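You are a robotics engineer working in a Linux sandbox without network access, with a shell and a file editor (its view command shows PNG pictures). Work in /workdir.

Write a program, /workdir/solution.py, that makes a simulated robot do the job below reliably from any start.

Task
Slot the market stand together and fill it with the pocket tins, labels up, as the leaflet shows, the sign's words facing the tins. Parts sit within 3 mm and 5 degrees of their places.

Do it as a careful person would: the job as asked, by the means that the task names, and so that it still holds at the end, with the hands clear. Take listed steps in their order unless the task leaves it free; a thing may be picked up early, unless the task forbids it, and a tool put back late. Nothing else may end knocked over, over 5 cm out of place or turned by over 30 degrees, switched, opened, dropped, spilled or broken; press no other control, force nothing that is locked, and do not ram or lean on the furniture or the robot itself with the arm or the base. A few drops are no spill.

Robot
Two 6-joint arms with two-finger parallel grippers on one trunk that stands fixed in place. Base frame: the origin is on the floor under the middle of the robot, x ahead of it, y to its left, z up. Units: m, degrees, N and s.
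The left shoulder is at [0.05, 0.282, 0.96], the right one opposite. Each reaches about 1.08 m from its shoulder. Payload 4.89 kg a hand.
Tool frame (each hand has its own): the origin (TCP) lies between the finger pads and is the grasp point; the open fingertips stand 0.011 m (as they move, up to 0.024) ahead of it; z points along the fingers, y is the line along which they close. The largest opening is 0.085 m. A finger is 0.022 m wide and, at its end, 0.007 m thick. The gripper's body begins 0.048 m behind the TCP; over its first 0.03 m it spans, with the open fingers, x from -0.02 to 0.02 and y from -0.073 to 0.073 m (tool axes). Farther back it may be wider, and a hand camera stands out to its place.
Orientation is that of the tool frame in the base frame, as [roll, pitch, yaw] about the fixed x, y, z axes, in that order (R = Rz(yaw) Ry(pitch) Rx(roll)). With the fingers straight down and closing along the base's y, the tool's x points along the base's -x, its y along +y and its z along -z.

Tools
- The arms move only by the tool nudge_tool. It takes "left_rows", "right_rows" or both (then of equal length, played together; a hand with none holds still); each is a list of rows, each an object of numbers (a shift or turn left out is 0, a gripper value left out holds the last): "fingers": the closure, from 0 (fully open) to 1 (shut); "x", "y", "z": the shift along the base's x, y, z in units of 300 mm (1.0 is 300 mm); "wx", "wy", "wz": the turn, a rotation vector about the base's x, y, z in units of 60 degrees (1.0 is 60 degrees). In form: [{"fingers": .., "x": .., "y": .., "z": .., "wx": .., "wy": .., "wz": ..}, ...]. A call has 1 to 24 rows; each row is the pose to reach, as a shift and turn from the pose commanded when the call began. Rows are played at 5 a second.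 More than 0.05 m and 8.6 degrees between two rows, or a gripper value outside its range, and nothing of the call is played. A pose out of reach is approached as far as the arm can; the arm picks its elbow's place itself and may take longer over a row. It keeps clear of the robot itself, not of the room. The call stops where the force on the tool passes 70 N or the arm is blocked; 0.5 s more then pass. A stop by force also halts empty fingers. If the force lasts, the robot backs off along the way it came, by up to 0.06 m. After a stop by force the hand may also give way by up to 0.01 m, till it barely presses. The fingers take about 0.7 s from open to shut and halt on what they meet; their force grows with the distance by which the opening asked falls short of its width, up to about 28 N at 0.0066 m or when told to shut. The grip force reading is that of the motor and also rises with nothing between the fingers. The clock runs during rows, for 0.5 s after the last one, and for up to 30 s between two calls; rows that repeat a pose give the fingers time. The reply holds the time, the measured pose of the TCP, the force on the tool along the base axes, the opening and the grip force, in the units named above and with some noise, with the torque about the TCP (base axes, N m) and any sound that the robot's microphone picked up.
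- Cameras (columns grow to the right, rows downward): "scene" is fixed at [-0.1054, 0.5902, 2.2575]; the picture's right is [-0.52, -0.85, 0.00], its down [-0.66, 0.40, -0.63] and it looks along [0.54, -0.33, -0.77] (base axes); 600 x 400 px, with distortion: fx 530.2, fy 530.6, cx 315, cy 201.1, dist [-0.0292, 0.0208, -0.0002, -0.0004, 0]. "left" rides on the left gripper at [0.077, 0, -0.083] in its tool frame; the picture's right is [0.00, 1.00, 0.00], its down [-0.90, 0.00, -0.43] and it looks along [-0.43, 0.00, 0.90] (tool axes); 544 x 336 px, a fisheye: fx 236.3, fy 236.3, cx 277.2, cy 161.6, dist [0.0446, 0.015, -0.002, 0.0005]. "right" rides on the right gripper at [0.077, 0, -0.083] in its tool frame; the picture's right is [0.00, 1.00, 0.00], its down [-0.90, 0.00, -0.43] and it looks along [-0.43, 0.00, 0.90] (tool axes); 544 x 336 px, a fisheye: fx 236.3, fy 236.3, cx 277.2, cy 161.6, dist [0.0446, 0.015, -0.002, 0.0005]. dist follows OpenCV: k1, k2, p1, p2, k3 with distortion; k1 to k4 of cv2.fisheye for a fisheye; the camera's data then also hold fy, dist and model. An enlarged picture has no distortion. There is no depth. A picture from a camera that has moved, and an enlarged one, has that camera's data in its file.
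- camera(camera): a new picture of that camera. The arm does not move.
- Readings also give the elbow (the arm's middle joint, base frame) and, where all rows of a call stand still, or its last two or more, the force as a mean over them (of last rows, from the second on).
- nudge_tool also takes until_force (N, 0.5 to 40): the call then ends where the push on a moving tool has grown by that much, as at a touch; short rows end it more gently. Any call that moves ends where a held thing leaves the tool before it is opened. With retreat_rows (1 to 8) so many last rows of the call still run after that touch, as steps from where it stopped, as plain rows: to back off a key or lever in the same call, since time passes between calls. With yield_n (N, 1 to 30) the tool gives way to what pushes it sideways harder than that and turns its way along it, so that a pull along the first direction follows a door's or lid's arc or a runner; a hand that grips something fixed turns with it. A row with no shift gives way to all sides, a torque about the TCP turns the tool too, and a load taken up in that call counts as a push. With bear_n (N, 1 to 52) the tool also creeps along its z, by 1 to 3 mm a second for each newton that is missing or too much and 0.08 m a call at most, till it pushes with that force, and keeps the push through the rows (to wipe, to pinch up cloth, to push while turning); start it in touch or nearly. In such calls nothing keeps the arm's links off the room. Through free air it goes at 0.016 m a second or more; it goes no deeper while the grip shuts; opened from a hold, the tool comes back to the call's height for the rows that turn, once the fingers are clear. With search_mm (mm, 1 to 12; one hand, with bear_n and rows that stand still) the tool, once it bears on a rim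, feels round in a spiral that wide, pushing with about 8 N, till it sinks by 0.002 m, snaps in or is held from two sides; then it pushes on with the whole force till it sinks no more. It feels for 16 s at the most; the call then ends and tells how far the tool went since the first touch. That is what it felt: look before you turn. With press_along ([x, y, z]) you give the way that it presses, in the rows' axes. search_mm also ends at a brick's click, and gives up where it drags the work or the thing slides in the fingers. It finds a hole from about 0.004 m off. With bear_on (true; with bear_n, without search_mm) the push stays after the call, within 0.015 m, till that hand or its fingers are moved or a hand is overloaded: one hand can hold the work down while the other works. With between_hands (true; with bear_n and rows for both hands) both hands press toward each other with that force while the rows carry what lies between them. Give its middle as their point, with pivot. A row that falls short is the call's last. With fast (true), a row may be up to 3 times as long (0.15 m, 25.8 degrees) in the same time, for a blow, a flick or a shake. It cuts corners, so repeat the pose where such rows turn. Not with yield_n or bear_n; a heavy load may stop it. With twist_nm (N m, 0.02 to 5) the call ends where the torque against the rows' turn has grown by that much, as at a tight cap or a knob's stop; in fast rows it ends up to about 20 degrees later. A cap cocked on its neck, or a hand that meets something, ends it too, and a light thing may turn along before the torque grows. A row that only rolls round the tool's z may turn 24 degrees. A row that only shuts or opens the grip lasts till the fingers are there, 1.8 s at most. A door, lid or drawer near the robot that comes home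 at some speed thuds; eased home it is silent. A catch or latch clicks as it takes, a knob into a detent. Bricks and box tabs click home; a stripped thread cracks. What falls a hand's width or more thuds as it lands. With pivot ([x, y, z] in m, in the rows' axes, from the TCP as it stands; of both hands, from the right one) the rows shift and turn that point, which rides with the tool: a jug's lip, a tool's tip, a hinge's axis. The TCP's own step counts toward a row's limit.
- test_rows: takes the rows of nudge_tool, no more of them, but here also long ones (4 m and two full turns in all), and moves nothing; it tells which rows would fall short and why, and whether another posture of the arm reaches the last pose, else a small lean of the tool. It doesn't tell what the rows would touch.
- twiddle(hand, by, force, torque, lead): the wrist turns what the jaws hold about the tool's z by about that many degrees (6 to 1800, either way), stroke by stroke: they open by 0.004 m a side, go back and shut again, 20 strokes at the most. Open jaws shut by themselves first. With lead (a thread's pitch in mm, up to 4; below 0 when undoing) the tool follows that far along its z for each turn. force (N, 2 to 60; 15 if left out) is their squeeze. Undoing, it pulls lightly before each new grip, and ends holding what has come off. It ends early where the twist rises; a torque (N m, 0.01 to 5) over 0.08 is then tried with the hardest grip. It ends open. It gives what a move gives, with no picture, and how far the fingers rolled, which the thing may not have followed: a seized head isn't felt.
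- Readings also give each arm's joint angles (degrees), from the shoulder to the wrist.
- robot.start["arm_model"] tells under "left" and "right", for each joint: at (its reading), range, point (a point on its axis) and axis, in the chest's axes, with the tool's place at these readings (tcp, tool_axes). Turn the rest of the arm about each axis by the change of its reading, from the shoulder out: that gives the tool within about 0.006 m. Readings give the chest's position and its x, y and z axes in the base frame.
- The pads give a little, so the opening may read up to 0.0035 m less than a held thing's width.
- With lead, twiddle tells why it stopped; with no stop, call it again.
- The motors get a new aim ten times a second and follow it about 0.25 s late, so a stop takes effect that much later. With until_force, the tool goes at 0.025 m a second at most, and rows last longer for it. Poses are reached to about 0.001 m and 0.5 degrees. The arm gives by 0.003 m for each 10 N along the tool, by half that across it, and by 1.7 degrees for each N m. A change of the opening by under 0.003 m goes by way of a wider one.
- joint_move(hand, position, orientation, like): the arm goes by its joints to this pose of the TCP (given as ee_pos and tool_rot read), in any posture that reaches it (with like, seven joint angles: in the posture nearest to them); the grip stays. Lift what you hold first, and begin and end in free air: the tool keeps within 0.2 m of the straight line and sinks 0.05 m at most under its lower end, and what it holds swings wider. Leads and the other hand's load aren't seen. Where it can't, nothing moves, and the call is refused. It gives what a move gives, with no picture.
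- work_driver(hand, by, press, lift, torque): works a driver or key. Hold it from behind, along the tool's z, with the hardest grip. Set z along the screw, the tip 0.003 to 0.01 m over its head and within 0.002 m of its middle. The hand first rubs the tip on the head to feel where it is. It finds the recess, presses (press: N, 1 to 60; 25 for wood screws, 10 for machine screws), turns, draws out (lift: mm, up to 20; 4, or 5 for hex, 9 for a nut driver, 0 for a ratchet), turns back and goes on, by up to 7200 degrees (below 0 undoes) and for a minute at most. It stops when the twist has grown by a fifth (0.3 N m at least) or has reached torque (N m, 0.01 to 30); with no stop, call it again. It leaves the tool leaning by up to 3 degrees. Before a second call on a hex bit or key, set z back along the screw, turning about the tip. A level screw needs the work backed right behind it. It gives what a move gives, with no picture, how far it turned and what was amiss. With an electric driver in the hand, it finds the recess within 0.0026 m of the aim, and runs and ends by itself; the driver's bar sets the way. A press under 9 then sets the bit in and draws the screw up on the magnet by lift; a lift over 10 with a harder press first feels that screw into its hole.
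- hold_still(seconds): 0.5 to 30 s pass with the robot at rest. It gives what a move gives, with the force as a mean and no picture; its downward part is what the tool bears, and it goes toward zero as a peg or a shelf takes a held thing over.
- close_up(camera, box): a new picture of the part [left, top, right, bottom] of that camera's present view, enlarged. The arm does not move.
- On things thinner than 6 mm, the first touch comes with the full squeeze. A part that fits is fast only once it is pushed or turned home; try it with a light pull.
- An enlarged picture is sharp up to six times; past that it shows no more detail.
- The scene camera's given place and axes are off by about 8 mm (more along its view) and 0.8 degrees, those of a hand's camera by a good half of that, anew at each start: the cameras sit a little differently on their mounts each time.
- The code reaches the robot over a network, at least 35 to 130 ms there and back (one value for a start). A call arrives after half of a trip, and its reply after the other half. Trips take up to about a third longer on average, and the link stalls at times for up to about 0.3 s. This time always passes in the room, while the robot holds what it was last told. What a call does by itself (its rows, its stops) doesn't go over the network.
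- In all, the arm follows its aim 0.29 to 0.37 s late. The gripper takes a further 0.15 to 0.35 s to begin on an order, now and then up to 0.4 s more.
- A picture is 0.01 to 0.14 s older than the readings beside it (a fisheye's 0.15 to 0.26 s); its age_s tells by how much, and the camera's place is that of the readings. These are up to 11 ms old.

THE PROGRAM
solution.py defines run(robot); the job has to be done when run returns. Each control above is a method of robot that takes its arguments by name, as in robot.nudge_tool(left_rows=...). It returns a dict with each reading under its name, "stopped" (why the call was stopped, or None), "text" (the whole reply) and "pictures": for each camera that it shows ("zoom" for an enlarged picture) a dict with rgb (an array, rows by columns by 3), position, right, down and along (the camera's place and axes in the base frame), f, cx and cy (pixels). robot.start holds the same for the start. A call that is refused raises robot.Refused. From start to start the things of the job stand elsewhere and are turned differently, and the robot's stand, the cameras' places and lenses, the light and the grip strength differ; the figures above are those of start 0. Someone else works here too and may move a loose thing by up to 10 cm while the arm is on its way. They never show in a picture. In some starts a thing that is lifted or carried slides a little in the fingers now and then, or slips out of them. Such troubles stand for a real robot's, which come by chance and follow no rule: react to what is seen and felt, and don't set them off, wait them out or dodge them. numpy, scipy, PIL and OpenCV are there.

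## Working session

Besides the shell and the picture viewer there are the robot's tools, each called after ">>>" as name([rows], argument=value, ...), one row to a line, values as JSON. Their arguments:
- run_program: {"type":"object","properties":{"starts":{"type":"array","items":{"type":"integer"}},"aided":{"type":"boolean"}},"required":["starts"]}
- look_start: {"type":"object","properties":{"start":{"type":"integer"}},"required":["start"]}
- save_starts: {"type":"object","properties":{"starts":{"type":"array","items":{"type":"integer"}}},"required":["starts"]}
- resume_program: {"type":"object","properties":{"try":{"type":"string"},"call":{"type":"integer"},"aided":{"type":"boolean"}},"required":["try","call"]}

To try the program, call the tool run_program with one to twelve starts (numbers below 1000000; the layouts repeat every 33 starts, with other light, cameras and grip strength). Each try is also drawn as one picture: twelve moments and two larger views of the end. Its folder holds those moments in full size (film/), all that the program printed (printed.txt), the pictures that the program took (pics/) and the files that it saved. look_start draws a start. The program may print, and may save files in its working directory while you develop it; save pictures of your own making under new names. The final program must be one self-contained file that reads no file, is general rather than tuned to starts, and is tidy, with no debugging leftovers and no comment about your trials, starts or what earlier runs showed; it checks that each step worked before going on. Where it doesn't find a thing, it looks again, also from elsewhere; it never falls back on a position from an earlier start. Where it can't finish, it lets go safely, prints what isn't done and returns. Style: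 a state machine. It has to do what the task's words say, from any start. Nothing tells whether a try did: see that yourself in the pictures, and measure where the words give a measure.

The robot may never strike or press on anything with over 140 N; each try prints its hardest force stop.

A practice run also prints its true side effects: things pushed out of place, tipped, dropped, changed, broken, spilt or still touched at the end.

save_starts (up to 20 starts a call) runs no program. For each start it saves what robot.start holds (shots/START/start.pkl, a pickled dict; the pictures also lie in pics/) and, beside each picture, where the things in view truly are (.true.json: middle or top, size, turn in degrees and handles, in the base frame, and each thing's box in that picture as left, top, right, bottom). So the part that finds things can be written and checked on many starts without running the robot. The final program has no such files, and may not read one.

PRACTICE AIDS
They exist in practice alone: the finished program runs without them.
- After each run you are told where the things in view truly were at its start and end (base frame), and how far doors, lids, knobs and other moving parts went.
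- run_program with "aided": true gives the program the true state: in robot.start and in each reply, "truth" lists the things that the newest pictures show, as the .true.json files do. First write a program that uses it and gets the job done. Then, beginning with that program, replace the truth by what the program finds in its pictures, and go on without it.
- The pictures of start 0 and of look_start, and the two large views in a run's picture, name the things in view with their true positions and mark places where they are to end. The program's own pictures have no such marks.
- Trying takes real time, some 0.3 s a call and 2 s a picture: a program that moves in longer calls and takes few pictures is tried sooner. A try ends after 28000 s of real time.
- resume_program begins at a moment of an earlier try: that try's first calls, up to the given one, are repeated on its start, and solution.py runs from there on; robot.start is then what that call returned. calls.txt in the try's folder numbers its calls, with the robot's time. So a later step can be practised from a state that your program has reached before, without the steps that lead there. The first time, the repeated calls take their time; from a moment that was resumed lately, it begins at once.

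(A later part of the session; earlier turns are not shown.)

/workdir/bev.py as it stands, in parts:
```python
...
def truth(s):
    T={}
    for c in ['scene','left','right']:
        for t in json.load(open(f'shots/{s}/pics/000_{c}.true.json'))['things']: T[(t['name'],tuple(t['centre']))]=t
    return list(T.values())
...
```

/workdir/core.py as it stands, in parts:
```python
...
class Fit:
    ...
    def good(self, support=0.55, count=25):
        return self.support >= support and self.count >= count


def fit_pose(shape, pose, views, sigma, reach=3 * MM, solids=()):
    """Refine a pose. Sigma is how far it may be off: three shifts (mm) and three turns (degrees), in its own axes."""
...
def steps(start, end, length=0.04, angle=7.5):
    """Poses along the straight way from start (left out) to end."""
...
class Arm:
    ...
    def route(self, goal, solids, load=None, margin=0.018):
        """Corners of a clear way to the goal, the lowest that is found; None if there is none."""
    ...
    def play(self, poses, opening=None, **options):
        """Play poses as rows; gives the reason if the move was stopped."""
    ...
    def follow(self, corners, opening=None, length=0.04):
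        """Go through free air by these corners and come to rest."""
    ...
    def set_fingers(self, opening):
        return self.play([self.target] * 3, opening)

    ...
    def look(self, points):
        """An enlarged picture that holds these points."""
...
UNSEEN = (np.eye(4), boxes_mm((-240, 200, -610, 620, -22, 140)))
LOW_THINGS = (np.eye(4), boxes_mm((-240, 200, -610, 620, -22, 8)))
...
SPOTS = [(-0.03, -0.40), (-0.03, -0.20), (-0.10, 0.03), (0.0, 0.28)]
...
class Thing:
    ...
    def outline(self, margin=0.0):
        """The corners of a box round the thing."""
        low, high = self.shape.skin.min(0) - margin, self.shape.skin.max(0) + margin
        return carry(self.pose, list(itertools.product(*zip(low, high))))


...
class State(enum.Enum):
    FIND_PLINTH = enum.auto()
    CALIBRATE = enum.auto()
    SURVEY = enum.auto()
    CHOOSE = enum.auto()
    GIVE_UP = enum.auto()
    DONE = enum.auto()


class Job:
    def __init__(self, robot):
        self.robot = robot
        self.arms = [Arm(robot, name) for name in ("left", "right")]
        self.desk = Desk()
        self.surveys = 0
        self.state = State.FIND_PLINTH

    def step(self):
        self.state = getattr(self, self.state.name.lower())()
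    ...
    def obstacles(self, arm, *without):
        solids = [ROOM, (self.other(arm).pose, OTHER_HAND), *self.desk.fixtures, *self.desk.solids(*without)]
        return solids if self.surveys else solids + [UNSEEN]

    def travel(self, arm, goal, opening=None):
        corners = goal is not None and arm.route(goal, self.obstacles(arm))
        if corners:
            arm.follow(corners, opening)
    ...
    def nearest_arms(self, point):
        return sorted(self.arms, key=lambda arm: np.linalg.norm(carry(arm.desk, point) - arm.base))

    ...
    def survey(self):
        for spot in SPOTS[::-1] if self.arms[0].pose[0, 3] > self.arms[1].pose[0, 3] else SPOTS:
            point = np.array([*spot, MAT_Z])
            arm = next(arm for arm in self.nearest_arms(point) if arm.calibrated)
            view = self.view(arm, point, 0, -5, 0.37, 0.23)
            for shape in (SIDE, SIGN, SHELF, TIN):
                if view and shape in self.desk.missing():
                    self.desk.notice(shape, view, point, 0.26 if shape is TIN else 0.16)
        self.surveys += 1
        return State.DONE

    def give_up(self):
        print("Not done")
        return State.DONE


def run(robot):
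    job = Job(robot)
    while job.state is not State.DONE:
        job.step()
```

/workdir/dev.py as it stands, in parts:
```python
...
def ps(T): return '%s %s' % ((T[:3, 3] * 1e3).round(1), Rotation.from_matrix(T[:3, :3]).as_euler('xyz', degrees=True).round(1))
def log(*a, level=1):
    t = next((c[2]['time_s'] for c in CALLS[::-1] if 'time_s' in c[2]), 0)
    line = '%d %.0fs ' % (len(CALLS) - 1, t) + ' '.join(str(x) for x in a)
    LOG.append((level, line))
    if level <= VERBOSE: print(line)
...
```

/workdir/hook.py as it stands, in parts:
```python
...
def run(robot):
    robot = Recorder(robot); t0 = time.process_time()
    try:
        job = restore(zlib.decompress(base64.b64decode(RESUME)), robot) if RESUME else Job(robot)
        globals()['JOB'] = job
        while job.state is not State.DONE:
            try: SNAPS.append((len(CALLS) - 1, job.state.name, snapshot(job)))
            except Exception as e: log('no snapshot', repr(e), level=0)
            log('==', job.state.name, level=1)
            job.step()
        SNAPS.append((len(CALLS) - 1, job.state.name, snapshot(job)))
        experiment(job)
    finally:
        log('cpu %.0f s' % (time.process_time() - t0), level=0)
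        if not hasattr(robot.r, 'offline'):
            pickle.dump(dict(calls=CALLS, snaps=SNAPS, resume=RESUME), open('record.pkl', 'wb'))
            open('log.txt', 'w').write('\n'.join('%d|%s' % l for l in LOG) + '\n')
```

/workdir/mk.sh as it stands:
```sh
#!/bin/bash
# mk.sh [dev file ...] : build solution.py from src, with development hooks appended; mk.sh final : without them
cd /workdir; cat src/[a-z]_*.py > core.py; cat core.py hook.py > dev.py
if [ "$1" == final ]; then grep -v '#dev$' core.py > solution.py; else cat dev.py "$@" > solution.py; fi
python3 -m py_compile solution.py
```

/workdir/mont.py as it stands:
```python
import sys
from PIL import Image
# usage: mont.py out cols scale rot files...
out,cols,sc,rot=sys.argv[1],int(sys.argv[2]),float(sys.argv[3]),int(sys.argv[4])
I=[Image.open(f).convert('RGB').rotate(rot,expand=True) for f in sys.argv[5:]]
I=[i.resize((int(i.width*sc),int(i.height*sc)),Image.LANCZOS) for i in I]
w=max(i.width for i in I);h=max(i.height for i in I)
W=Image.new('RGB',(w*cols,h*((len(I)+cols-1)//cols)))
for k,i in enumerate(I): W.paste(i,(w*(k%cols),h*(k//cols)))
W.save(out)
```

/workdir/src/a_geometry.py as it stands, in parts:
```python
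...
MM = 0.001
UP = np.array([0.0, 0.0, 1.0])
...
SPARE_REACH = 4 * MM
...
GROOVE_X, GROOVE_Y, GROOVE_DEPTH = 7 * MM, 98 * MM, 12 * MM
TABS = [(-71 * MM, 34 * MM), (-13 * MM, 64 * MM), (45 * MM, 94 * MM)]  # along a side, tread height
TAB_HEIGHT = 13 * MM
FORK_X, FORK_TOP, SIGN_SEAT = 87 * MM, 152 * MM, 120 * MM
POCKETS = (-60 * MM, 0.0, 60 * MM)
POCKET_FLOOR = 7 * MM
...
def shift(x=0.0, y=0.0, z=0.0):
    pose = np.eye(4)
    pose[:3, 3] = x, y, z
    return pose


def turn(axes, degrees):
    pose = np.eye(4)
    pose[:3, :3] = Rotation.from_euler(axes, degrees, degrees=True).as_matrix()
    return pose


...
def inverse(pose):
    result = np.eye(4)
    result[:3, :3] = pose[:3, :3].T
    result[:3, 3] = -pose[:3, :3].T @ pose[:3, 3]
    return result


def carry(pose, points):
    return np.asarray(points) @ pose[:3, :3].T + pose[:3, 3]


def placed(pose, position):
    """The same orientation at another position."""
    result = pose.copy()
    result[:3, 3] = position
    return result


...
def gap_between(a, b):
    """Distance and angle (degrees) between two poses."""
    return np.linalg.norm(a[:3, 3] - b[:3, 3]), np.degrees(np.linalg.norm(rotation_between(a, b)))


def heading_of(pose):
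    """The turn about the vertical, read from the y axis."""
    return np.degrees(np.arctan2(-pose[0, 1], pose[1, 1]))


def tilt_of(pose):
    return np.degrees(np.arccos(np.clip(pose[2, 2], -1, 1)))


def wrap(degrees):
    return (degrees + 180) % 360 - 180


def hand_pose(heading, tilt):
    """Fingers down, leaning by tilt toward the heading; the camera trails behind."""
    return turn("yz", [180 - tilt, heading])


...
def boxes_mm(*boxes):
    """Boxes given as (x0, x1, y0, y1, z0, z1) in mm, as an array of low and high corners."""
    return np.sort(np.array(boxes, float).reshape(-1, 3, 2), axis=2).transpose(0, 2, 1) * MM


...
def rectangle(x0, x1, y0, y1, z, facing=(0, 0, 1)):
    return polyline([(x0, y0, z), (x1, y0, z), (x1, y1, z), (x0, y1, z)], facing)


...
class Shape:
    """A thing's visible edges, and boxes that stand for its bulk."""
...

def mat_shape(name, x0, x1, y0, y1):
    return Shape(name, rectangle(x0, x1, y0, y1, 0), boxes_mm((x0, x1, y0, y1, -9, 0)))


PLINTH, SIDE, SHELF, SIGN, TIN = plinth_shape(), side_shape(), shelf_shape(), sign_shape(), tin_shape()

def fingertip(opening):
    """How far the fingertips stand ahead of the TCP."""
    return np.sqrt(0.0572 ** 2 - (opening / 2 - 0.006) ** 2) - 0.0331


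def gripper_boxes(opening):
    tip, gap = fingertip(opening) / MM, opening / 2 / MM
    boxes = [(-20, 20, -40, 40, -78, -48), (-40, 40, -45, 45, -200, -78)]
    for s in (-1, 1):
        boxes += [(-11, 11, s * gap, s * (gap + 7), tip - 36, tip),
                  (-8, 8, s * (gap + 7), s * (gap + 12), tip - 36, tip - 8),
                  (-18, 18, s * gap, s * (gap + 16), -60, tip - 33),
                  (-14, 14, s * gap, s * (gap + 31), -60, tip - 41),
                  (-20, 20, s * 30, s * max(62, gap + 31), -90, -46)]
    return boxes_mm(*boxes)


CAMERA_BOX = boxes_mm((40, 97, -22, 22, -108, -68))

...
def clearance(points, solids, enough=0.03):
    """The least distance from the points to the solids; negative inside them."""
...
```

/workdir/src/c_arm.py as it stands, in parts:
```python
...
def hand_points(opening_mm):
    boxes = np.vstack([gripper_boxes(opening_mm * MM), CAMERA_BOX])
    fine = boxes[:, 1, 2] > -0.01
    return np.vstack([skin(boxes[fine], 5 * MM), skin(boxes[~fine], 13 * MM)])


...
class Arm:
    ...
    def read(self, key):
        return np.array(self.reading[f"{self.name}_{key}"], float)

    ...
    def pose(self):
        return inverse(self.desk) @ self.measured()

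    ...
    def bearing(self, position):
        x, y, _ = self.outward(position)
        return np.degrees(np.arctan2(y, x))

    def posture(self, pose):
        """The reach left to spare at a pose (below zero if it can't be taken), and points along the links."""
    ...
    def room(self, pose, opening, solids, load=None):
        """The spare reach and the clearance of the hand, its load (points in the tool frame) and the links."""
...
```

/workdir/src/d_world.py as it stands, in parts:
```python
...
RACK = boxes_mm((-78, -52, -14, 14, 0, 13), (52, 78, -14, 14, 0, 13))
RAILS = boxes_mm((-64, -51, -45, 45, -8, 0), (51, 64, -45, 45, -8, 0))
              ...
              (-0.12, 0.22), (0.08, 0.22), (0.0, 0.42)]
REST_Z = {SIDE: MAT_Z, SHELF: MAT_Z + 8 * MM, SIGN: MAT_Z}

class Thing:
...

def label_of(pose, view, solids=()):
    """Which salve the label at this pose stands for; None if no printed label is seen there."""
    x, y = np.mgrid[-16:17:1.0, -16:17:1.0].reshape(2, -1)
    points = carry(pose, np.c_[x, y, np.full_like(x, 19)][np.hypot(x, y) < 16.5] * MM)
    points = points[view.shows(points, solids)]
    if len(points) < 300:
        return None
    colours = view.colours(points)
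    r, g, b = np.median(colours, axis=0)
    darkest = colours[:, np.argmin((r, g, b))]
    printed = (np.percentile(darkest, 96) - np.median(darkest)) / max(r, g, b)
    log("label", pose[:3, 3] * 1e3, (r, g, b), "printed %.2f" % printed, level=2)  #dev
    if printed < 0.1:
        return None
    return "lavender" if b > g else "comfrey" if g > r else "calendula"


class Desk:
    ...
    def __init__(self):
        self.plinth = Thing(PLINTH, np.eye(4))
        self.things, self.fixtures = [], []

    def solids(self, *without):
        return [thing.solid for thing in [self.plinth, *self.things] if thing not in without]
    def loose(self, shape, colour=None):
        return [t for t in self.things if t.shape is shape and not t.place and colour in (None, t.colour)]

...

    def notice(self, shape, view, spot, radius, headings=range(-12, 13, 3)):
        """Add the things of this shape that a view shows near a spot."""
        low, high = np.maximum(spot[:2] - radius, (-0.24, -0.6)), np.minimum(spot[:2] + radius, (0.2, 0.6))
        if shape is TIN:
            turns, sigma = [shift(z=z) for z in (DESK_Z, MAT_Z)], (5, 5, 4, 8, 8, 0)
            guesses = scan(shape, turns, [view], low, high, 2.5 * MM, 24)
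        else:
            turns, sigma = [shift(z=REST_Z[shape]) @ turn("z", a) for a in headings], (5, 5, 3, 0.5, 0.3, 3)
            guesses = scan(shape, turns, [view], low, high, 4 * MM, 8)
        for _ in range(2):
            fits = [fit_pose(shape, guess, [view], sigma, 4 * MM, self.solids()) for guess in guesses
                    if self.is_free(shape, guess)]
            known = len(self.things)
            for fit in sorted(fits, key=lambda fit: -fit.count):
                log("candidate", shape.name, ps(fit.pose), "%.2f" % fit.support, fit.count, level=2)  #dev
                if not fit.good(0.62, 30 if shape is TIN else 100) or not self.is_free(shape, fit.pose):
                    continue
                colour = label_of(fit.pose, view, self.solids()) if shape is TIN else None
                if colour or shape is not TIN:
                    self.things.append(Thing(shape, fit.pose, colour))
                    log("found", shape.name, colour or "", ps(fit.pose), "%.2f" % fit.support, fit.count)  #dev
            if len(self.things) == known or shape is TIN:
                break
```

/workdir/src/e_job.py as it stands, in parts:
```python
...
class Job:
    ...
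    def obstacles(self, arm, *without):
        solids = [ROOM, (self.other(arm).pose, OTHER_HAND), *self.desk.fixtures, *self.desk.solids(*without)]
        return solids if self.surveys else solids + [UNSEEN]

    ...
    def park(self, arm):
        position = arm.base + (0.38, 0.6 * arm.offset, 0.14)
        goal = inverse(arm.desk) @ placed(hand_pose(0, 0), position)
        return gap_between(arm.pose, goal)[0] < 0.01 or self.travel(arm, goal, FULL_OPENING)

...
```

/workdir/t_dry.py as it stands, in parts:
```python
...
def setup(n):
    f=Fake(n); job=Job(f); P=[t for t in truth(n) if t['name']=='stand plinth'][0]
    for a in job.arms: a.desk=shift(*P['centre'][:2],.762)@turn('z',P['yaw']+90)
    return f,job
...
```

>>> run_program(starts=[0,5,8,14])

```text
start 0: the program ran to its end; ended at 85 s after 37 calls; force stops 0; side effects: none; picture: runs/008_start0/film.png
truly, at the start (base frame, m): stand plinth middle [0.838, 0.002, 0.751], turned -90.0 degrees; stepped side middle [0.837, -0.368, 0.825], turned -90.0 degrees; stepped side middle [0.837, -0.42, 0.825], turned -90.0 degrees; tin shelf middle [0.831, 0.391, 0.762], turned -2.0 degrees; calendula pocket tin middle [0.659, -0.327, 0.749], turned 8.0 degrees; calendula pocket tin middle [0.65, -0.254, 0.749], turned -79.0 degrees; calendula pocket tin middle [0.913, -0.19, 0.758], turned -16.0 degrees; tin shelf middle [0.827, 0.313, 0.762], turned -2.0 degrees; comfrey pocket tin middle [0.729, -0.168, 0.758], turned 1.0 degrees; comfrey pocket tin middle [0.808, -0.184, 0.758], turned 25.0 degrees; comfrey pocket tin middle [0.913, -0.25, 0.758], turned 84.0 degrees; tin shelf middle [0.824, 0.235, 0.762], turned -2.0 degrees; lavender pocket tin middle [0.661, 0.027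, 0.749], turned -20.0 degrees; lavender pocket tin middle [0.759, -0.297, 0.758], turned 113.0 degrees; lavender pocket tin middle [0.913, -0.31, 0.758], turned -176.0 degrees; green sign middle [0.821, 0.165, 0.78], turned -2.0 degrees
truly, at the end (base frame, m): stand plinth middle [0.838, 0.002, 0.751], turned -90.0 degrees; stepped side middle [0.837, -0.368, 0.825], turned -90.0 degrees; stepped side middle [0.837, -0.42, 0.825], turned -90.0 degrees; tin shelf middle [0.831, 0.391, 0.762], turned -2.0 degrees; calendula pocket tin middle [0.659, -0.327, 0.749], turned 8.0 degrees; calendula pocket tin middle [0.65, -0.254, 0.749], turned -79.0 degrees; calendula pocket tin middle [0.913, -0.19, 0.758], turned -16.0 degrees; tin shelf middle [0.827, 0.313, 0.762], turned -2.0 degrees; comfrey pocket tin middle [0.729, -0.168, 0.758], turned 1.0 degrees; comfrey pocket tin middle [0.808, -0.184, 0.758], turned 25.0 degrees; comfrey pocket tin middle [0.913, -0.25, 0.758], turned 84.0 degrees; tin shelf middle [0.824, 0.235, 0.762], turned -2.0 degrees; lavender pocket tin middle [0.661, 0.027, 0.749], turned -20.0 degrees; lavender pocket tin middle [0.759, -0.297, 0.758], turned 113.0 degrees; lavender pocket tin middle [0.913, -0.31, 0.758], turned -176.0 degrees; green sign middle [0.821, 0.165, 0.78], turned -2.0 degrees
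/workdir/runs/008_start0 True 2
0.31676587439902515
0.467224144147918
37 84s cpu 24 s

start 5: the program ran to its end; ended at 45 s after 19 calls; force stops 0; side effects: none; picture: runs/008_start5/film.png
truly, at the start (base frame, m): stand plinth middle [0.662, 0.523, 0.751], turned -45.0 degrees; stepped side middle [0.923, 0.261, 0.825], turned -45.0 degrees; stepped side middle [0.96, 0.224, 0.825], turned -45.0 degrees; tin shelf middle [0.369, 0.785, 0.762], turned 44.0 degrees; calendula pocket tin middle [0.837, 0.342, 0.758], turned -45.0 degrees; calendula pocket tin middle [0.822, 0.243, 0.758], turned -8.0 degrees; calendula pocket tin middle [0.601, 0.335, 0.749], turned 86.0 degrees; tin shelf middle [0.423, 0.729, 0.762], turned 44.0 degrees; comfrey pocket tin middle [0.704, 0.216, 0.749], turned 100.0 degrees; comfrey pocket tin middle [0.795, 0.167, 0.754], turned 131.0 degrees; comfrey pocket tin middle [0.682, 0.294, 0.756], turned 161.0 degrees; tin shelf middle [0.478, 0.673, 0.762], turned 44.0 degrees; lavender pocket tin middle [0.794, 0.384, 0.758], turned 155.0 degrees; lavender pocket tin middle [0.78, 0.285, 0.758], turned -168.0 degrees; lavender pocket tin middle [0.936, 0.356, 0.758], turned -131.0 degrees; green sign middle [0.527, 0.623, 0.78], turned 44.0 degrees
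truly, at the end (base frame, m): stand plinth middle [0.662, 0.523, 0.751], turned -45.0 degrees; stepped side middle [0.923, 0.261, 0.825], turned -45.0 degrees; stepped side middle [0.96, 0.224, 0.825], turned -45.0 degrees; tin shelf middle [0.369, 0.785, 0.762], turned 44.0 degrees; calendula pocket tin middle [0.837, 0.342, 0.758], turned -45.0 degrees; calendula pocket tin middle [0.822, 0.243, 0.758], turned -8.0 degrees; calendula pocket tin middle [0.601, 0.335, 0.749], turned 86.0 degrees; tin shelf middle [0.423, 0.729, 0.762], turned 44.0 degrees; comfrey pocket tin middle [0.704, 0.216, 0.749], turned 100.0 degrees; comfrey pocket tin middle [0.795, 0.167, 0.754], turned 131.0 degrees; comfrey pocket tin middle [0.682, 0.294, 0.756], turned 161.0 degrees; tin shelf middle [0.478, 0.673, 0.762], turned 44.0 degrees; lavender pocket tin middle [0.794, 0.384, 0.758], turned 155.0 degrees; lavender pocket tin middle [0.78, 0.285, 0.758], turned -168.0 degrees; lavender pocket tin middle [0.936, 0.356, 0.758], turned -131.0 degrees; green sign middle [0.527, 0.623, 0.78], turned 44.0 degrees
/workdir/runs/008_start5 True 2
19 45s cpu 19 s

start 8: the program ran to its end; ended at 84 s after 37 calls; force stops 0; side effects: none; picture: runs/008_start8/film.png
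truly, at the start (base frame, m): stand plinth middle [0.888, -0.048, 0.751], turned -90.0 degrees; stepped side middle [0.887, -0.418, 0.825], turned -90.0 degrees; stepped side middle [0.887, -0.47, 0.825], turned -90.0 degrees; tin shelf middle [0.878, 0.361, 0.762], turned -4.0 degrees; calendula pocket tin middle [0.883, -0.3, 0.758], turned -90.0 degrees; calendula pocket tin middle [0.69, -0.331, 0.749], turned -94.0 degrees; calendula pocket tin middle [0.706, -0.168, 0.749], turned 157.0 degrees; tin shelf middle [0.872, 0.283, 0.762], turned -4.0 degrees; comfrey pocket tin middle [0.806, -0.2, 0.756], turned 83.0 degrees; comfrey pocket tin middle [0.883, -0.36, 0.758], turned 47.0 degrees; comfrey pocket tin middle [0.694, 0.007, 0.749], turned -100.0 degrees; tin shelf middle [0.867, 0.206, 0.762], turned -4.0 degrees; lavender pocket tin middle [0.869, -0.238, 0.758], turned -83.0 degrees; lavender pocket tin middle [0.736, -0.259, 0.755], turned -120.0 degrees; lavender pocket tin middle [0.803, -0.341, 0.758], turned -55.0 degrees; green sign middle [0.861, 0.136, 0.78], turned -4.0 degrees
truly, at the end (base frame, m): stand plinth middle [0.888, -0.048, 0.751], turned -90.0 degrees; stepped side middle [0.887, -0.418, 0.825], turned -90.0 degrees; stepped side middle [0.887, -0.47, 0.825], turned -90.0 degrees; tin shelf middle [0.878, 0.361, 0.762], turned -4.0 degrees; calendula pocket tin middle [0.883, -0.3, 0.758], turned -90.0 degrees; calendula pocket tin middle [0.69, -0.331, 0.749], turned -94.0 degrees; calendula pocket tin middle [0.706, -0.168, 0.749], turned 157.0 degrees; tin shelf middle [0.872, 0.283, 0.762], turned -4.0 degrees; comfrey pocket tin middle [0.806, -0.2, 0.756], turned 83.0 degrees; comfrey pocket tin middle [0.883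, -0.36, 0.758], turned 47.0 degrees; comfrey pocket tin middle [0.694, 0.007, 0.749], turned -100.0 degrees; tin shelf middle [0.867, 0.206, 0.762], turned -4.0 degrees; lavender pocket tin middle [0.869, -0.238, 0.758], turned -83.0 degrees; lavender pocket tin middle [0.736, -0.259, 0.755], turned -120.0 degrees; lavender pocket tin middle [0.803, -0.341, 0.758], turned -55.0 degrees; green sign middle [0.861, 0.136, 0.78], turned -4.0 degrees
/workdir/runs/008_start8 True 2
0.3240801375001808
0.46762469493005704
37 84s cpu 24 s

start 14: the program ran to its end; ended at 47 s after 19 calls; force stops 0; side effects: none; picture: runs/008_start14/film.png
truly, at the start (base frame, m): stand plinth middle [0.629, -0.556, 0.751], turned -135.0 degrees; stepped side middle [0.364, -0.824, 0.825], turned -135.0 degrees; stepped side middle [0.327, -0.861, 0.825], turned -135.0 degrees; tin shelf middle [0.894, -0.271, 0.762], turned -44.0 degrees; calendula pocket tin middle [0.445, -0.738, 0.758], turned -135.0 degrees; calendula pocket tin middle [0.279, -0.691, 0.754], turned 10.0 degrees; calendula pocket tin middle [0.474, -0.688, 0.758], turned -55.0 degrees; tin shelf middle [0.841, -0.328, 0.762], turned -44.0 degrees; comfrey pocket tin middle [0.31, -0.61, 0.749], turned -151.0 degrees; comfrey pocket tin middle [0.384, -0.538, 0.749], turned 170.0 degrees; comfrey pocket tin middle [0.501, -0.794, 0.758], turned 39.0 degrees; tin shelf middle [0.787, -0.384, 0.762], turned -44.0 degrees; lavender pocket tin middle [0.445, -0.613, 0.758], turned 177.0 degrees; lavender pocket tin middle [0.379, -0.649, 0.758], turned 131.0 degrees; lavender pocket tin middle [0.459, -0.837, 0.758], turned 139.0 degrees; green sign middle [0.738, -0.435, 0.78], turned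 -44.0 degrees
truly, at the end (base frame, m): stand plinth middle [0.629, -0.556, 0.751], turned -135.0 degrees; stepped side middle [0.364, -0.824, 0.825], turned -135.0 degrees; stepped side middle [0.327, -0.861, 0.825], turned -135.0 degrees; tin shelf middle [0.894, -0.271, 0.762], turned -44.0 degrees; calendula pocket tin middle [0.445, -0.738, 0.758], turned -135.0 degrees; calendula pocket tin middle [0.279, -0.691, 0.754], turned 10.0 degrees; calendula pocket tin middle [0.474, -0.688, 0.758], turned -55.0 degrees; tin shelf middle [0.841, -0.328, 0.762], turned -44.0 degrees; comfrey pocket tin middle [0.31, -0.61, 0.749], turned -151.0 degrees; comfrey pocket tin middle [0.384, -0.538, 0.749], turned 170.0 degrees; comfrey pocket tin middle [0.501, -0.794, 0.758], turned 39.0 degrees; tin shelf middle [0.787, -0.384, 0.762], turned -44.0 degrees; lavender pocket tin middle [0.445, -0.613, 0.758], turned 177.0 degrees; lavender pocket tin middle [0.379, -0.649, 0.758], turned 131.0 degrees; lavender pocket tin middle [0.459, -0.837, 0.758], turned 139.0 degrees; green sign middle [0.738, -0.435, 0.78], turned -44.0 degrees
/workdir/runs/008_start14 True 2
19 47s cpu 20 s
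```

```bash
cd /workdir; ls runs
```

```text
002_start1
004_start3
005_start3
006_start0
007_start0
008_start0
008_start14
008_start5
008_start8
```

```bash
cd /workdir && grep -h '^1|' runs/008_start0/log.txt | cut -c3-; for s in 5 8 14; do echo $s; grep -h '^1|' runs/008_start$s/log.txt | grep -v plinth | cut -c3-; done; python3 mont.py pics/m.png 3 1 180 $(ls runs/008_start0/pics/*zoom.png | tail -3)
```

```text
5
8
14grep: runs/008_start0/log.txt: No such file or directory
grep: runs/008_start5/log.txt: No such file or directory
grep: runs/008_start8/log.txt: No such file or directory
grep: runs/008_start14/log.txt: No such file or directory
```

View /workdir/pics/m.png

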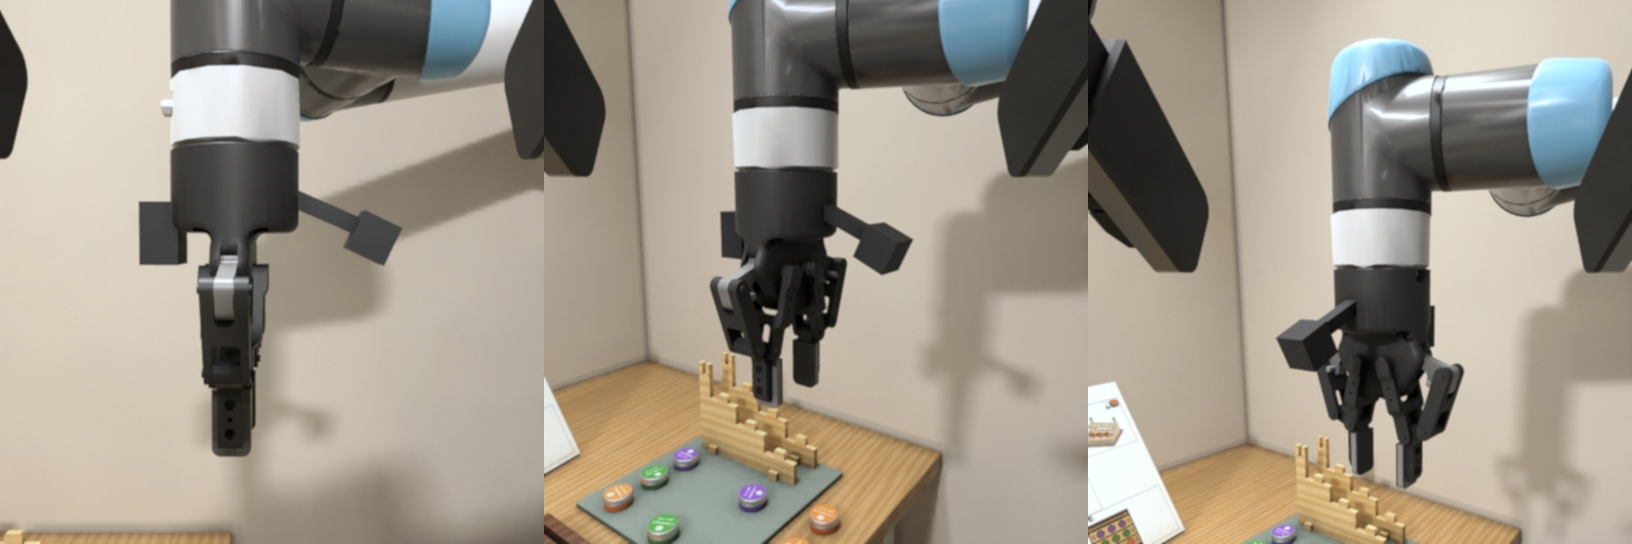

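```bash
cd /workdir && python3 - <<'E'
p='src/a_geometry.py'; s=open(p).read()
s=s.replace("CAMERA_BOX = boxes_mm((40, 97, -22, 22, -108, -68))","CAMERA_BOXES = boxes_mm((64, 102, -15, 15, -113, -76), (38, 70, -7, 7, -127, -98), (-58, -28, -22, 22, -120, -76))")
s=s.replace("boxes = [(-20, 20, -40, 40, -78, -48), (-40, 40, -45, 45, -200, -78)]","boxes = [(-20, 20, -40, 40, -90, -48), (-39, 39, -39, 39, -200, -88)]")
s=s.replace('''def mat_shape(name, x0, x1, y0, y1):
    return Shape(name, rectangle(x0, x1, y0, y1, 0), boxes_mm((x0, x1, y0, y1, -9, 0)))


''','')
open(p,'w').write(s)
p='src/c_arm.py'; s=open(p).read(); s=s.replace("CAMERA_BOX]","CAMERA_BOXES]"); open(p,'w').write(s)
p='hook.py'; s=open(p).read(); s=s.replace("if not hasattr(robot.r, 'offline'):","if getattr(robot.r, 'offline', 0) is not True:"); open(p,'w').write(s)
p='src/d_world.py'; s=open(p).read()
s=s.replace('''def label_of(''','''class Place:
    """Where a thing belongs: on the plinth, or on what fills the places below it."""

    def __init__(self, name, shape, spot, depth, below=(), colour=None):
        self.name, self.shape, self.spot, self.depth = name, shape, spot, depth
        self.below, self.colour, self.thing, self.tries = below, colour, None, 0

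    def home(self):
        points = [carry(place.thing.pose, self.spot) for place in self.below]
        if self.shape is SIDE:
            return self.below[0].thing.pose @ shift(*self.spot)
        if self.shape is TIN:
            return shift(*points[0])
        x, y, _ = points[1] - points[0]
        return shift(*np.mean(points, axis=0)) @ turn("z", np.degrees(np.arctan2(y, x)))

    def misfit(self, pose):
        """How far (m, degrees) a thing at this pose is from sitting here."""
        home = self.home()
        distance = np.linalg.norm(carry(pose, self.shape.middle) - carry(home, self.shape.middle))
        if self.shape.round:
            return distance, tilt_of(pose)
        return distance, min(gap_between(pose, home @ turn("z", spin))[1] for spin in SPINS[self.shape])


def places_on(plinth):
    """The places in the leaflet's order."""
    ground = Place("plinth", PLINTH, None, 0)
    ground.thing = plinth
    sides = [Place(f"{name} side", SIDE, (GROOVE_X, y, -GROOVE_DEPTH), GROOVE_DEPTH, [ground])
             for name, y in (("left", GROOVE_Y), ("right", -GROOVE_Y))]
    shelves = [Place(f"{name} shelf", SHELF, (x, 0, z), TAB_HEIGHT, sides)
               for name, (x, z) in zip(("lowest", "middle", "top"), TABS)]
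    tins = [Place(f"{colour} tin {number}", TIN, (x, 0, POCKET_FLOOR), 11 * MM - POCKET_FLOOR, [shelf], colour)
            for colour, shelf in zip(ROW_COLOURS, shelves) for number, x in enumerate(POCKETS, 1)]
    return sides + shelves + tins + [Place("sign", SIGN, (FORK_X, 0, SIGN_SEAT), FORK_TOP - SIGN_SEAT, sides)]


def label_of(''')
s=s.replace("REST_Z = {","SPINS = {SIDE: (0,), SHELF: (0, 180), SIGN: (0,), TIN: range(0, 360, 15)}  # turns that leave a thing the same\nREST_Z = {")
s=s.replace('''        self.things, self.fixtures = [], []
''','''        self.things, self.fixtures = [], []
        self.places = places_on(self.plinth)
''')
s=s.replace('''                    self.things.append(Thing(shape, fit.pose, colour))
''','''                    self.add(Thing(shape, fit.pose, colour))
''')
s=s.replace('''    def notice(''','''    def add(self, thing):
        if not self.surveyed and thing.shape is not TIN:
            self.fixtures.append((thing.pose, RAILS if thing.shape is SHELF else RACK))
        self.things.append(thing)

    def notice(''')
s=s.replace("        self.places = places_on(self.plinth)\n","        self.places, self.surveyed = places_on(self.plinth), False\n")
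open(p,'w').write(s)
E
cat > src/d_zplan.py <<'E'
# ---------------------------------------------------------------- choosing a grasp

STANDOFF = 0.05  # how far back along the fingers the hand waits before it goes in
HOVER = 0.012  # how high over its place's mouth a thing is brought
PLAY = {SIDE: 0.018, SHELF: 0.012, SIGN: 0.02, TIN: 0.016}  # how much wider than the thing the hand opens
RELEASE_PLAY = 0.007
LEANS = {SIDE: (0,), SHELF: (0, 2, 4, 6), SIGN: (0, 3, 6, 9, 12, 15), TIN: (0,)}


def back(tool, distance):
    return tool @ shift(z=-distance)


def grips(shape):
    """Ways to hold a thing: what each costs, and the tool's pose in the thing's frame."""
    tip = fingertip(shape.grip_width)
    for heading, tilt in itertools.product((0, 180), range(-55, 56, 5)):
        hand, sine, cosine = hand_pose(heading, tilt), abs(np.sin(np.radians(tilt))), np.cos(np.radians(tilt))
        if shape is TIN and heading == 0 and abs(tilt) <= 45:
            edge = np.clip(0.2 * tilt, -6, 6) * MM
            height = 5.5 * MM + (11 * MM - abs(edge)) * sine
            yield 0.1 * abs(tilt - 10), shift(z=height) @ hand @ shift(-edge, 0, -tip)
        elif shape is SIDE and abs(tilt) <= 45:
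            yield 0.1 * abs(tilt - 15), shift(26 * MM, 0, 82 * MM) @ hand
        elif shape is SHELF and heading == 0:
            for x in (0, -15, 15, -30, 30):
                yield 0.1 * (abs(tilt) + abs(x)), shift(x * MM, 0, tip * cosine + 11 * MM * sine - 4 * MM) @ hand
        elif shape is SIGN:
            for x in range(-80, 81, 20):
                yield 0.06 * (abs(tilt) + abs(x)), shift(x * MM, 0, max(46 * MM, 67 * MM - 48 * MM * cosine + 20 * MM * sine)) @ hand


def leaning(place, lean):
    """A place's pose, tipped toward the robot about the line at which the thing enters."""
    home = place.home()
    pivot = home[:3, 3] + (FORK_TOP - SIGN_SEAT - 19 * MM if place.shape is SIGN else 5 * MM) * UP
    return shift(*pivot) @ turn("y", -lean) @ shift(*-pivot) @ home


def strain(arm, poses, opening, solids):
    """What it costs the arm to pass these poses, the first being the one at work; infinite if it can't."""
    if min(arm.posture(pose)[0] for pose in poses) < SPARE_REACH + 2 * MM:
        return np.inf
    spares, frees = np.array([arm.room(pose, opening, solids) for pose in poses]).T
    if frees.min() < 0.8 * MM:
        return np.inf
    return 120 * max(0, 0.04 - spares.min()) + 1500 * max(0, 0.006 - frees[1:].min()) + 30 * (0.03 - frees[-1])


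def best_pick(arm, thing, grip, solids):
    """The cost and the tool's pose of the best way to take a thing with this grip."""
    options = []
    for spin in SPINS[thing.shape]:
        tool = thing.pose @ turn("z", spin) @ grip
        poses = [tool, back(tool, 0.008), back(tool, 0.025), back(tool, STANDOFF), shift(z=0.04) @ tool]
        twisted = abs(wrap(heading_of(tool) - arm.bearing(tool[:3, 3])))
        options.append((0.01 * twisted + strain(arm, poses, thing.shape.grip_width + PLAY[thing.shape], solids), tool))
    return min(options, key=lambda option: option[0])


def best_put(arm, place, grip, solids):
    """The cost, the spin and the lean of the best way to fill a place with this grip."""
    options = []
    for lean in LEANS[place.shape]:
        for spin in SPINS[place.shape]:
            tool = leaning(place, lean) @ turn("z", spin) @ grip
            if place.shape is TIN and abs(tool[1, 1]) < 0.7:
                continue
            poses = [tool, back(tool, 0.008), shift(z=place.depth + HOVER) @ tool, back(tool, STANDOFF)]
            twisted = abs(wrap(heading_of(tool) - arm.bearing(tool[:3, 3])))
            cost = 0.01 * twisted + 1.2 * lean + strain(arm, poses, place.shape.grip_width + RELEASE_PLAY, solids)
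            options.append((cost, spin, lean))
    return min(options)


def plan_grasp(arm, thing, place, solids, limit=np.inf):
    """The cost and the tool's pose of the best grasp for bringing a thing to a place, if any costs under the limit."""
    best = None
    for cost, grip in sorted(grips(thing.shape), key=lambda option: option[0]):
        if cost < limit and clearance(carry(grip, hand_points(round(thing.shape.grip_width / MM) + 12)), [(np.eye(4), thing.shape.boxes)]) > 3 * MM:
            cost += best_put(arm, place, grip, solids)[0]
            if cost < limit:
                more, tool = best_pick(arm, thing, grip, solids)
                if cost + more < limit:
                    limit, best = cost + more, tool
    return limit, best


E
mv src/d_zplan.py src/e_plan.py; mv src/e_job.py src/f_job.py
cat > t_plan.py <<'E'
from t_dry import *
def world(n):
    f,job=setup(n); D=job.desk; P=job.arms[0].desk; B=inverse(P)
    for t in truth(n):
        nm=t['name']; c=np.array(t['centre'])
        if 'side' in nm: T=B@shift(c[0],c[1],.749)@turn('z',t['yaw']+90); T=placed(turn('z',(heading_of(T)+90)%180-90),T[:3,3]); D.add(Thing(SIDE,T))
        elif 'shelf' in nm: D.add(Thing(SHELF,B@shift(c[0],c[1],.757)@turn('z',t['yaw'])))
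        elif 'sign' in nm: T=B@shift(c[0],c[1],.749)@turn('z',t['yaw']); T=placed(turn('z',(heading_of(T)+90)%180-90),T[:3,3]); D.add(Thing(SIGN,T))
        elif nm.endswith('tin'): D.add(Thing(TIN,B@shift(c[0],c[1],c[2]-.0095),nm.split()[0]))
    D.surveyed=True; job.surveys=1
    for a in job.arms:
        a.calibrated=np.linalg.norm(a.desk[:2,3]-a.base[:2])<1.03; job.park(a)
    return f,job
if __name__=='__main__':
  for n in map(int,sys.argv[1:]):
    f,job=world(n); D=job.desk; print('start',n,len(D.things))
    for place in D.places:
        t=time.time(); best=(np.inf,None,None,None)
        for thing in D.loose(place.shape,place.colour):
            for arm in job.arms:
                if arm.calibrated:
                    c,tool=plan_grasp(arm,thing,place,job.obstacles(arm,thing),best[0])
                    if tool is not None: best=(c,tool,arm,thing)
        c,tool,arm,thing=best
        if tool is None: print('  ',place.name,'NONE',len(D.loose(place.shape,place.colour))); continue
        grip=inverse(thing.pose)@tool; _,spin,lean=best_put(arm,place,grip,job.obstacles(arm,thing)); put=leaning(place,lean)@turn('z',spin)@grip
        print('  %-17s %-5s %.1f from %s off %s head %.0f->%.0f tilt %.0f lean %d spare %.3f %.3f  %.1fs'%(place.name,arm.name,c,(thing.pose[:2,3]*1e3).round(),(grip[:3,3]*1e3).round(),wrap(heading_of(tool)),heading_of(put),np.degrees(np.arcsin(-tool[2,0])),lean,arm.posture(tool)[0],arm.posture(put)[0],time.time()-t))
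        thing.pose=place.home()@turn('z',spin); thing.place=place; place.thing=thing
E
./mk.sh; python3 t_plan.py 0 8
```

```text
start 0 15
  left side         right 1.9 from [  -1. -422.] off [26.  0. 82.] head 0->-0 tilt 25 lean 0 spare 0.218 0.039  0.6s
  right side        right 0.3 from [  -1. -370.] off [26.  0. 82.] head 0->-0 tilt 15 lean 0 spare 0.179 0.105  0.3s
  lowest shelf      left  0.6 from [ -7. 389.] off [ 0.  0. 16.] head -2->-90 tilt 0 lean 0 spare 0.155 0.096  1.6s
  middle shelf      left  1.2 from [-11. 311.] off [ 0.  0. 17.] head -2->-90 tilt 5 lean 0 spare 0.174 0.051  1.7s
  top shelf         left  7.6 from [-14. 233.] off [ 0.  0. 19.] head -2->-90 tilt 35 lean 0 spare 0.261 0.046  7.5s
  calendula tin 1   left  0.2 from [-188. -256.] off [-1.  1. 29.] head -45->-15 tilt 10 lean 0 spare 0.074 0.167  2.2s
  calendula tin 2   right 0.4 from [-179. -329.] off [-2. -0. 29.] head 15->30 tilt 10 lean 0 spare 0.368 0.137  2.1s
  calendula tin 3   right 0.4 from [  75. -192.] off [-1. -1. 29.] head 45->15 tilt 10 lean 0 spare 0.080 0.165  2.6s
  comfrey tin 1     right 0.3 from [-109. -170.] off [-2. -1. 29.] head 30->15 tilt 10 lean 0 spare 0.256 0.050  1.7s
  comfrey tin 2     right 0.3 from [ -30. -186.] off [-2. -1. 29.] head 30->15 tilt 10 lean 0 spare 0.185 0.081  2.1s
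  comfrey tin 3     right 0.4 from [  75. -252.] off [-1. -1. 29.] head 45->15 tilt 10 lean 0 spare 0.092 0.108  1.8s
  lavender tin 1    left  0.3 from [-177.   25.] off [-2.  1. 29.] head -30->-0 tilt 10 lean 0 spare 0.254 0.049  0.6s
  lavender tin 2    right 0.6 from [ -79. -299.] off [-3. -1. 30.] head 15->30 tilt 15 lean 0 spare 0.283 0.048  1.8s
  lavender tin 3    right 0.4 from [  75. -312.] off [-2.  0. 29.] head 0->15 tilt 10 lean 0 spare 0.109 0.051  1.3s
  sign              left  7.9 from [-17. 163.] off [-20.   0.  56.] head -2->-90 tilt 55 lean 0 spare 0.285 0.026  13.2s
start 8 15
  left side         right 2.4 from [  -1. -370.] off [26.  0. 82.] head 0->-0 tilt 30 lean 0 spare 0.184 0.038  0.6s
  right side        right 0.2 from [  -1. -422.] off [26.  0. 82.] head 0->-0 tilt 15 lean 0 spare 0.129 0.076  0.1s
  lowest shelf      left  1.6 from [-10. 409.] off [ 0.  0. 18.] head -4->-90 tilt 10 lean 0 spare 0.148 0.049  4.0s
  middle shelf      left  4.6 from [-16. 331.] off [ 0.  0. 19.] head -4->-90 tilt 35 lean 0 spare 0.225 0.038  9.0s
  top shelf         right 16.3 from [-21. 254.] off [-15.   0.  18.] head -4->90 tilt 45 lean 0 spare 0.012 0.025  3.1s
  calendula tin 1   left  0.2 from [-182. -120.] off [-1.  1. 29.] head -45->-15 tilt 10 lean 0 spare 0.096 0.098  3.7s
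  calendula tin 2   right 0.4 from [-198. -283.] off [-2. -0. 29.] head 15->15 tilt 10 lean 0 spare 0.337 0.115  3.0s
  calendula tin 3   right 0.4 from [  -5. -252.] off [-1. -1. 29.] head 45->15 tilt 10 lean 0 spare 0.129 0.141  1.7s
  comfrey tin 1     left  0.1 from [-194.   55.] off [-2.  1. 29.] head -30->-15 tilt 10 lean 0 spare 0.215 0.043  4.8s
  comfrey tin 2     right 0.1 from [  -5. -312.] off [-2.  0. 29.] head 0->15 tilt 10 lean 0 spare 0.145 0.059  3.4s
  comfrey tin 3     right 0.8 from [ -82. -152.] off [-0. -2. 29.] head 75->15 tilt 10 lean 0 spare 0.171 0.082  3.1s
  lavender tin 1    right 0.7 from [-152. -211.] off [-3. -1. 30.] head 15->15 tilt 15 lean 0 spare 0.298 0.045  2.5s
  lavender tin 2    right 1.6 from [ -85. -293.] off [-4.  0. 30.] head 0->30 tilt 20 lean 0 spare 0.264 0.044  2.2s
  lavender tin 3    right 2.3 from [ -19. -190.] off [-6. -2. 30.] head 15->45 tilt 30 lean 0 spare 0.214 0.051  2.0s
  sign              left  27.0 from [-27. 184.] off [-80.   0.  56.] head -4->-90 tilt 55 lean 12 spare 0.295 0.015  3.5s
```

```bash
cd /workdir && python3 - <<'E'
p='src/f_job.py'; s=open(p).read()
s=s.replace('''    CHOOSE = enum.auto()
''','''    CHOOSE = enum.auto()
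    INSPECT = enum.auto()
    APPROACH = enum.auto()
    GRASP = enum.auto()
    CARRY = enum.auto()
    ALIGN = enum.auto()
    SEAT = enum.auto()
    RELEASE = enum.auto()
    VERIFY = enum.auto()
''')
s=s.replace('''        self.surveys = 0
''','''        self.surveys = 0
        self.arm = self.place = self.thing = self.sighting = None
        self.grip = self.spin = self.lean = None
''')
s=s.replace('''        return solids if self.surveys else solids + [UNSEEN]

    def travel(self, arm, goal, opening=None):
        corners = goal is not None and arm.route(goal, self.obstacles(arm))
''','''        return solids if self.desk.surveyed else solids + [UNSEEN]

    def travel(self, arm, goal, opening=None):
        corners = goal is not None and arm.route(goal, self.obstacles(arm) + [LOW_THINGS])
''')
s=s.replace('''        self.surveys += 1
        return State.DONE
''','''        self.surveys += 1
        self.desk.surveyed = True
        return State.CHOOSE

    def choose(self):
        self.place = next((place for place in self.desk.places if not place.thing), None)
        if self.place is None:
            return State.DONE
        self.place.tries += 1
        if self.place.tries > 4:
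            return State.GIVE_UP
        best, last_arm = np.inf, self.arm
        for thing in self.desk.loose(self.place.shape, self.place.colour):
            for arm in self.nearest_arms(thing.middle):
                extra = 0.6 * (arm is not last_arm) + 10 * (0.5 - abs(thing.pose[1, 3])) * (thing.shape is SHELF)
                if arm.calibrated:
                    cost, tool = plan_grasp(arm, thing, self.place, self.obstacles(arm, thing), best - extra)
                    if tool is not None:
                        best, self.arm, self.thing, self.grip = cost + extra, arm, thing, inverse(thing.pose) @ tool
        log(self.place.name, "cost %.1f" % best, best < np.inf and (self.arm.name, ps(self.thing.pose), ps(self.grip)))  #dev
        return State.INSPECT if best < np.inf else State.SURVEY

    def inspect(self):
        arm, thing = self.arm, self.thing
        facing = wrap(heading_of(thing.pose @ self.grip) + 180 - arm.bearing(thing.middle))
        swing = facing - np.copysign(45, facing)
        small = thing.shape is TIN
        view = self.view(arm, thing.middle, swing, 10, 0.19 if small else 0.28, 0.07 if small else 0.14)
        sigma = (5, 5, 4, 10, 10, 0) if small else (5, 5, 3, 1, 1, 3)
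        fit = view and fit_pose(thing.shape, thing.pose, [view], sigma, 5 * MM, self.desk.solids(thing))
        log("inspect", fit and (ps(fit.pose), round(fit.support, 2), fit.count))  #dev
        if not fit or not fit.good():
            self.desk.things.remove(thing)
            return State.SURVEY
        thing.pose, self.sighting = fit.pose, view
        return State.APPROACH

    def approach(self):
        arm, thing = self.arm, self.thing
        if not self.travel(arm, back(thing.pose @ self.grip, STANDOFF), thing.shape.grip_width + PLAY[thing.shape]):
            return State.CHOOSE
        view = arm.look(thing.outline(0.01))
        sigma = (3, 3, 3, 6, 6, 0) if thing.shape is TIN else (3, 3, 3, 1, 1, 2)
        fit = fit_pose(thing.shape, thing.pose, [self.sighting, view], sigma, 2 * MM, self.desk.solids(thing))
        log("approach", ps(fit.pose), np.round(fit.shares, 2) * 100, fit.count)  #dev
        if not fit.good():
            return State.INSPECT
        thing.pose = fit.pose
        return State.GRASP

    def grasp(self):
        arm, thing = self.arm, self.thing
        tool = thing.pose @ self.grip
        arm.follow([back(tool, 0.03)])
        stopped = arm.play(steps(arm.target, tool, 0.005) + [tool] * 2, until_force=8)
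        log("grasp", stopped, ps(inverse(tool) @ arm.pose), arm.force)  #dev
        arm.set_fingers(0)
        log("closed", arm.opening * 1e3, arm.read("grip_force"), ps(inverse(tool) @ arm.pose), arm.force)  #dev
        self.grip = inverse(thing.pose) @ arm.pose
        lifted = shift(z=0.04) @ arm.target
        stopped = arm.play(steps(arm.target, lifted, 0.008) + [lifted] * 2)
        log("lifted", stopped, arm.opening * 1e3, arm.force)  #dev
        return State.CARRY

    def over_place(self, height):
        """The tool's pose that holds the thing this high over its place."""
        return shift(z=height) @ leaning(self.place, self.lean) @ turn("z", self.spin) @ self.grip

    def carry(self):
        arm, thing, place = self.arm, self.thing, self.place
        solids = self.obstacles(arm, thing)
        cost, self.spin, self.lean = best_put(arm, place, self.grip, solids)
        load = carry(inverse(self.grip), thing.shape.skin)
        corners = arm.route(self.over_place(place.depth + HOVER), solids + [LOW_THINGS], load)
        log("carry", cost, self.spin, self.lean, corners and len(corners))  #dev
        if not corners:
            return State.GIVE_UP
        arm.follow(corners, length=0.03)
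        return State.ALIGN

    def align(self):
        arm, thing, place = self.arm, self.thing, self.place
        for height in (0.005, 0.004):
            thing.pose = arm.pose @ inverse(self.grip)
            view = arm.look(np.vstack([thing.outline(0.03), carry(place.home(), thing.shape.skin)]))
            sigma = (4, 1, 4, 2, 6, 0) if thing.shape is TIN else (4, 1, 4, 1, 4, 1)
            fit = fit_pose(thing.shape, view.tool @ inverse(self.grip), [view], sigma, 3 * MM, self.desk.solids(thing))
            log("in hand", ps(self.grip @ inverse(view.tool) @ fit.pose), round(fit.support, 2), fit.count)  #dev
            if fit.good():
                self.grip, thing.pose = inverse(fit.pose) @ view.tool, fit.pose
            for below in place.below:
                support = below.thing
                fit = fit_pose(support.shape, support.pose, [view], (1, 1, 0.3, 0.05, 0.05, 0.3), 2 * MM, self.desk.solids(support))
                log("  support", ps(inverse(support.pose) @ fit.pose), round(fit.support, 2), fit.count)  #dev
            goal = self.over_place(place.depth + height)
            arm.follow([goal], length=0.006)
            log("  off goal", ps(inverse(place.home()) @ arm.pose @ inverse(self.grip) @ turn("z", -self.spin)))  #dev
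        return State.SEAT

    def seat(self):
        arm, place = self.arm, self.place
        goal = self.over_place(-0.002)
        stopped = arm.play(steps(arm.target, goal, 0.002) + [goal] * 2, until_force=8)
        log("seat", stopped, ps(inverse(place.home()) @ arm.pose @ inverse(self.grip) @ turn("z", -self.spin)), arm.force, arm.read("ft_torque") * 100)  #dev
        print(arm.reading["text"].split("right_elbow")[0][-0:][:0], end="")  #dev
        return State.RELEASE

    def release(self):
        arm, thing = self.arm, self.thing
        thing.pose = arm.pose @ inverse(self.grip)
        arm.set_fingers(thing.shape.grip_width + RELEASE_PLAY)
        log("released", arm.opening * 1e3, arm.force)  #dev
        arm.follow([back(arm.target, STANDOFF)], length=0.015)
        return State.VERIFY

    def verify(self):
        arm, thing, place = self.arm, self.thing, self.place
        guess = place.home() @ turn("z", self.spin)
        views = [arm.look(thing.outline(0.02))]
        small = thing.shape is TIN
        view = self.view(arm, thing.middle, 0, 15, 0.19 if small else 0.3, 0.05 if small else 0.14)
        views += [view] if view else []
        fit = fit_pose(thing.shape, guess, views, (3, 3, 3, 5, 5, 0 if small else 2), 4 * MM, self.desk.solids(thing))
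        log("verify", ps(inverse(guess) @ fit.pose), np.round(fit.shares, 2) * 100, fit.count)  #dev
        thing.pose = fit.pose
        distance, angle = place.misfit(fit.pose)
        if not fit.good() or distance > 5 * MM:
            return State.GIVE_UP
        thing.place, place.thing = place, thing
        return State.CHOOSE
''')
s=s.replace('''        print(arm.reading["text"].split("right_elbow")[0][-0:][:0], end="")  #dev
''','')
s=s.replace('''        for spot in SPOTS[::-1]''','''        if self.surveys > 3:
            return State.GIVE_UP
        for spot in SPOTS[::-1]''')
open(p,'w').write(s)
p='src/e_plan.py'; s=open(p).read(); s=s.replace("HOVER = 0.012","HOVER = 0.022"); open(p,'w').write(s)
E
./mk.sh
```

```text
(no output)
```

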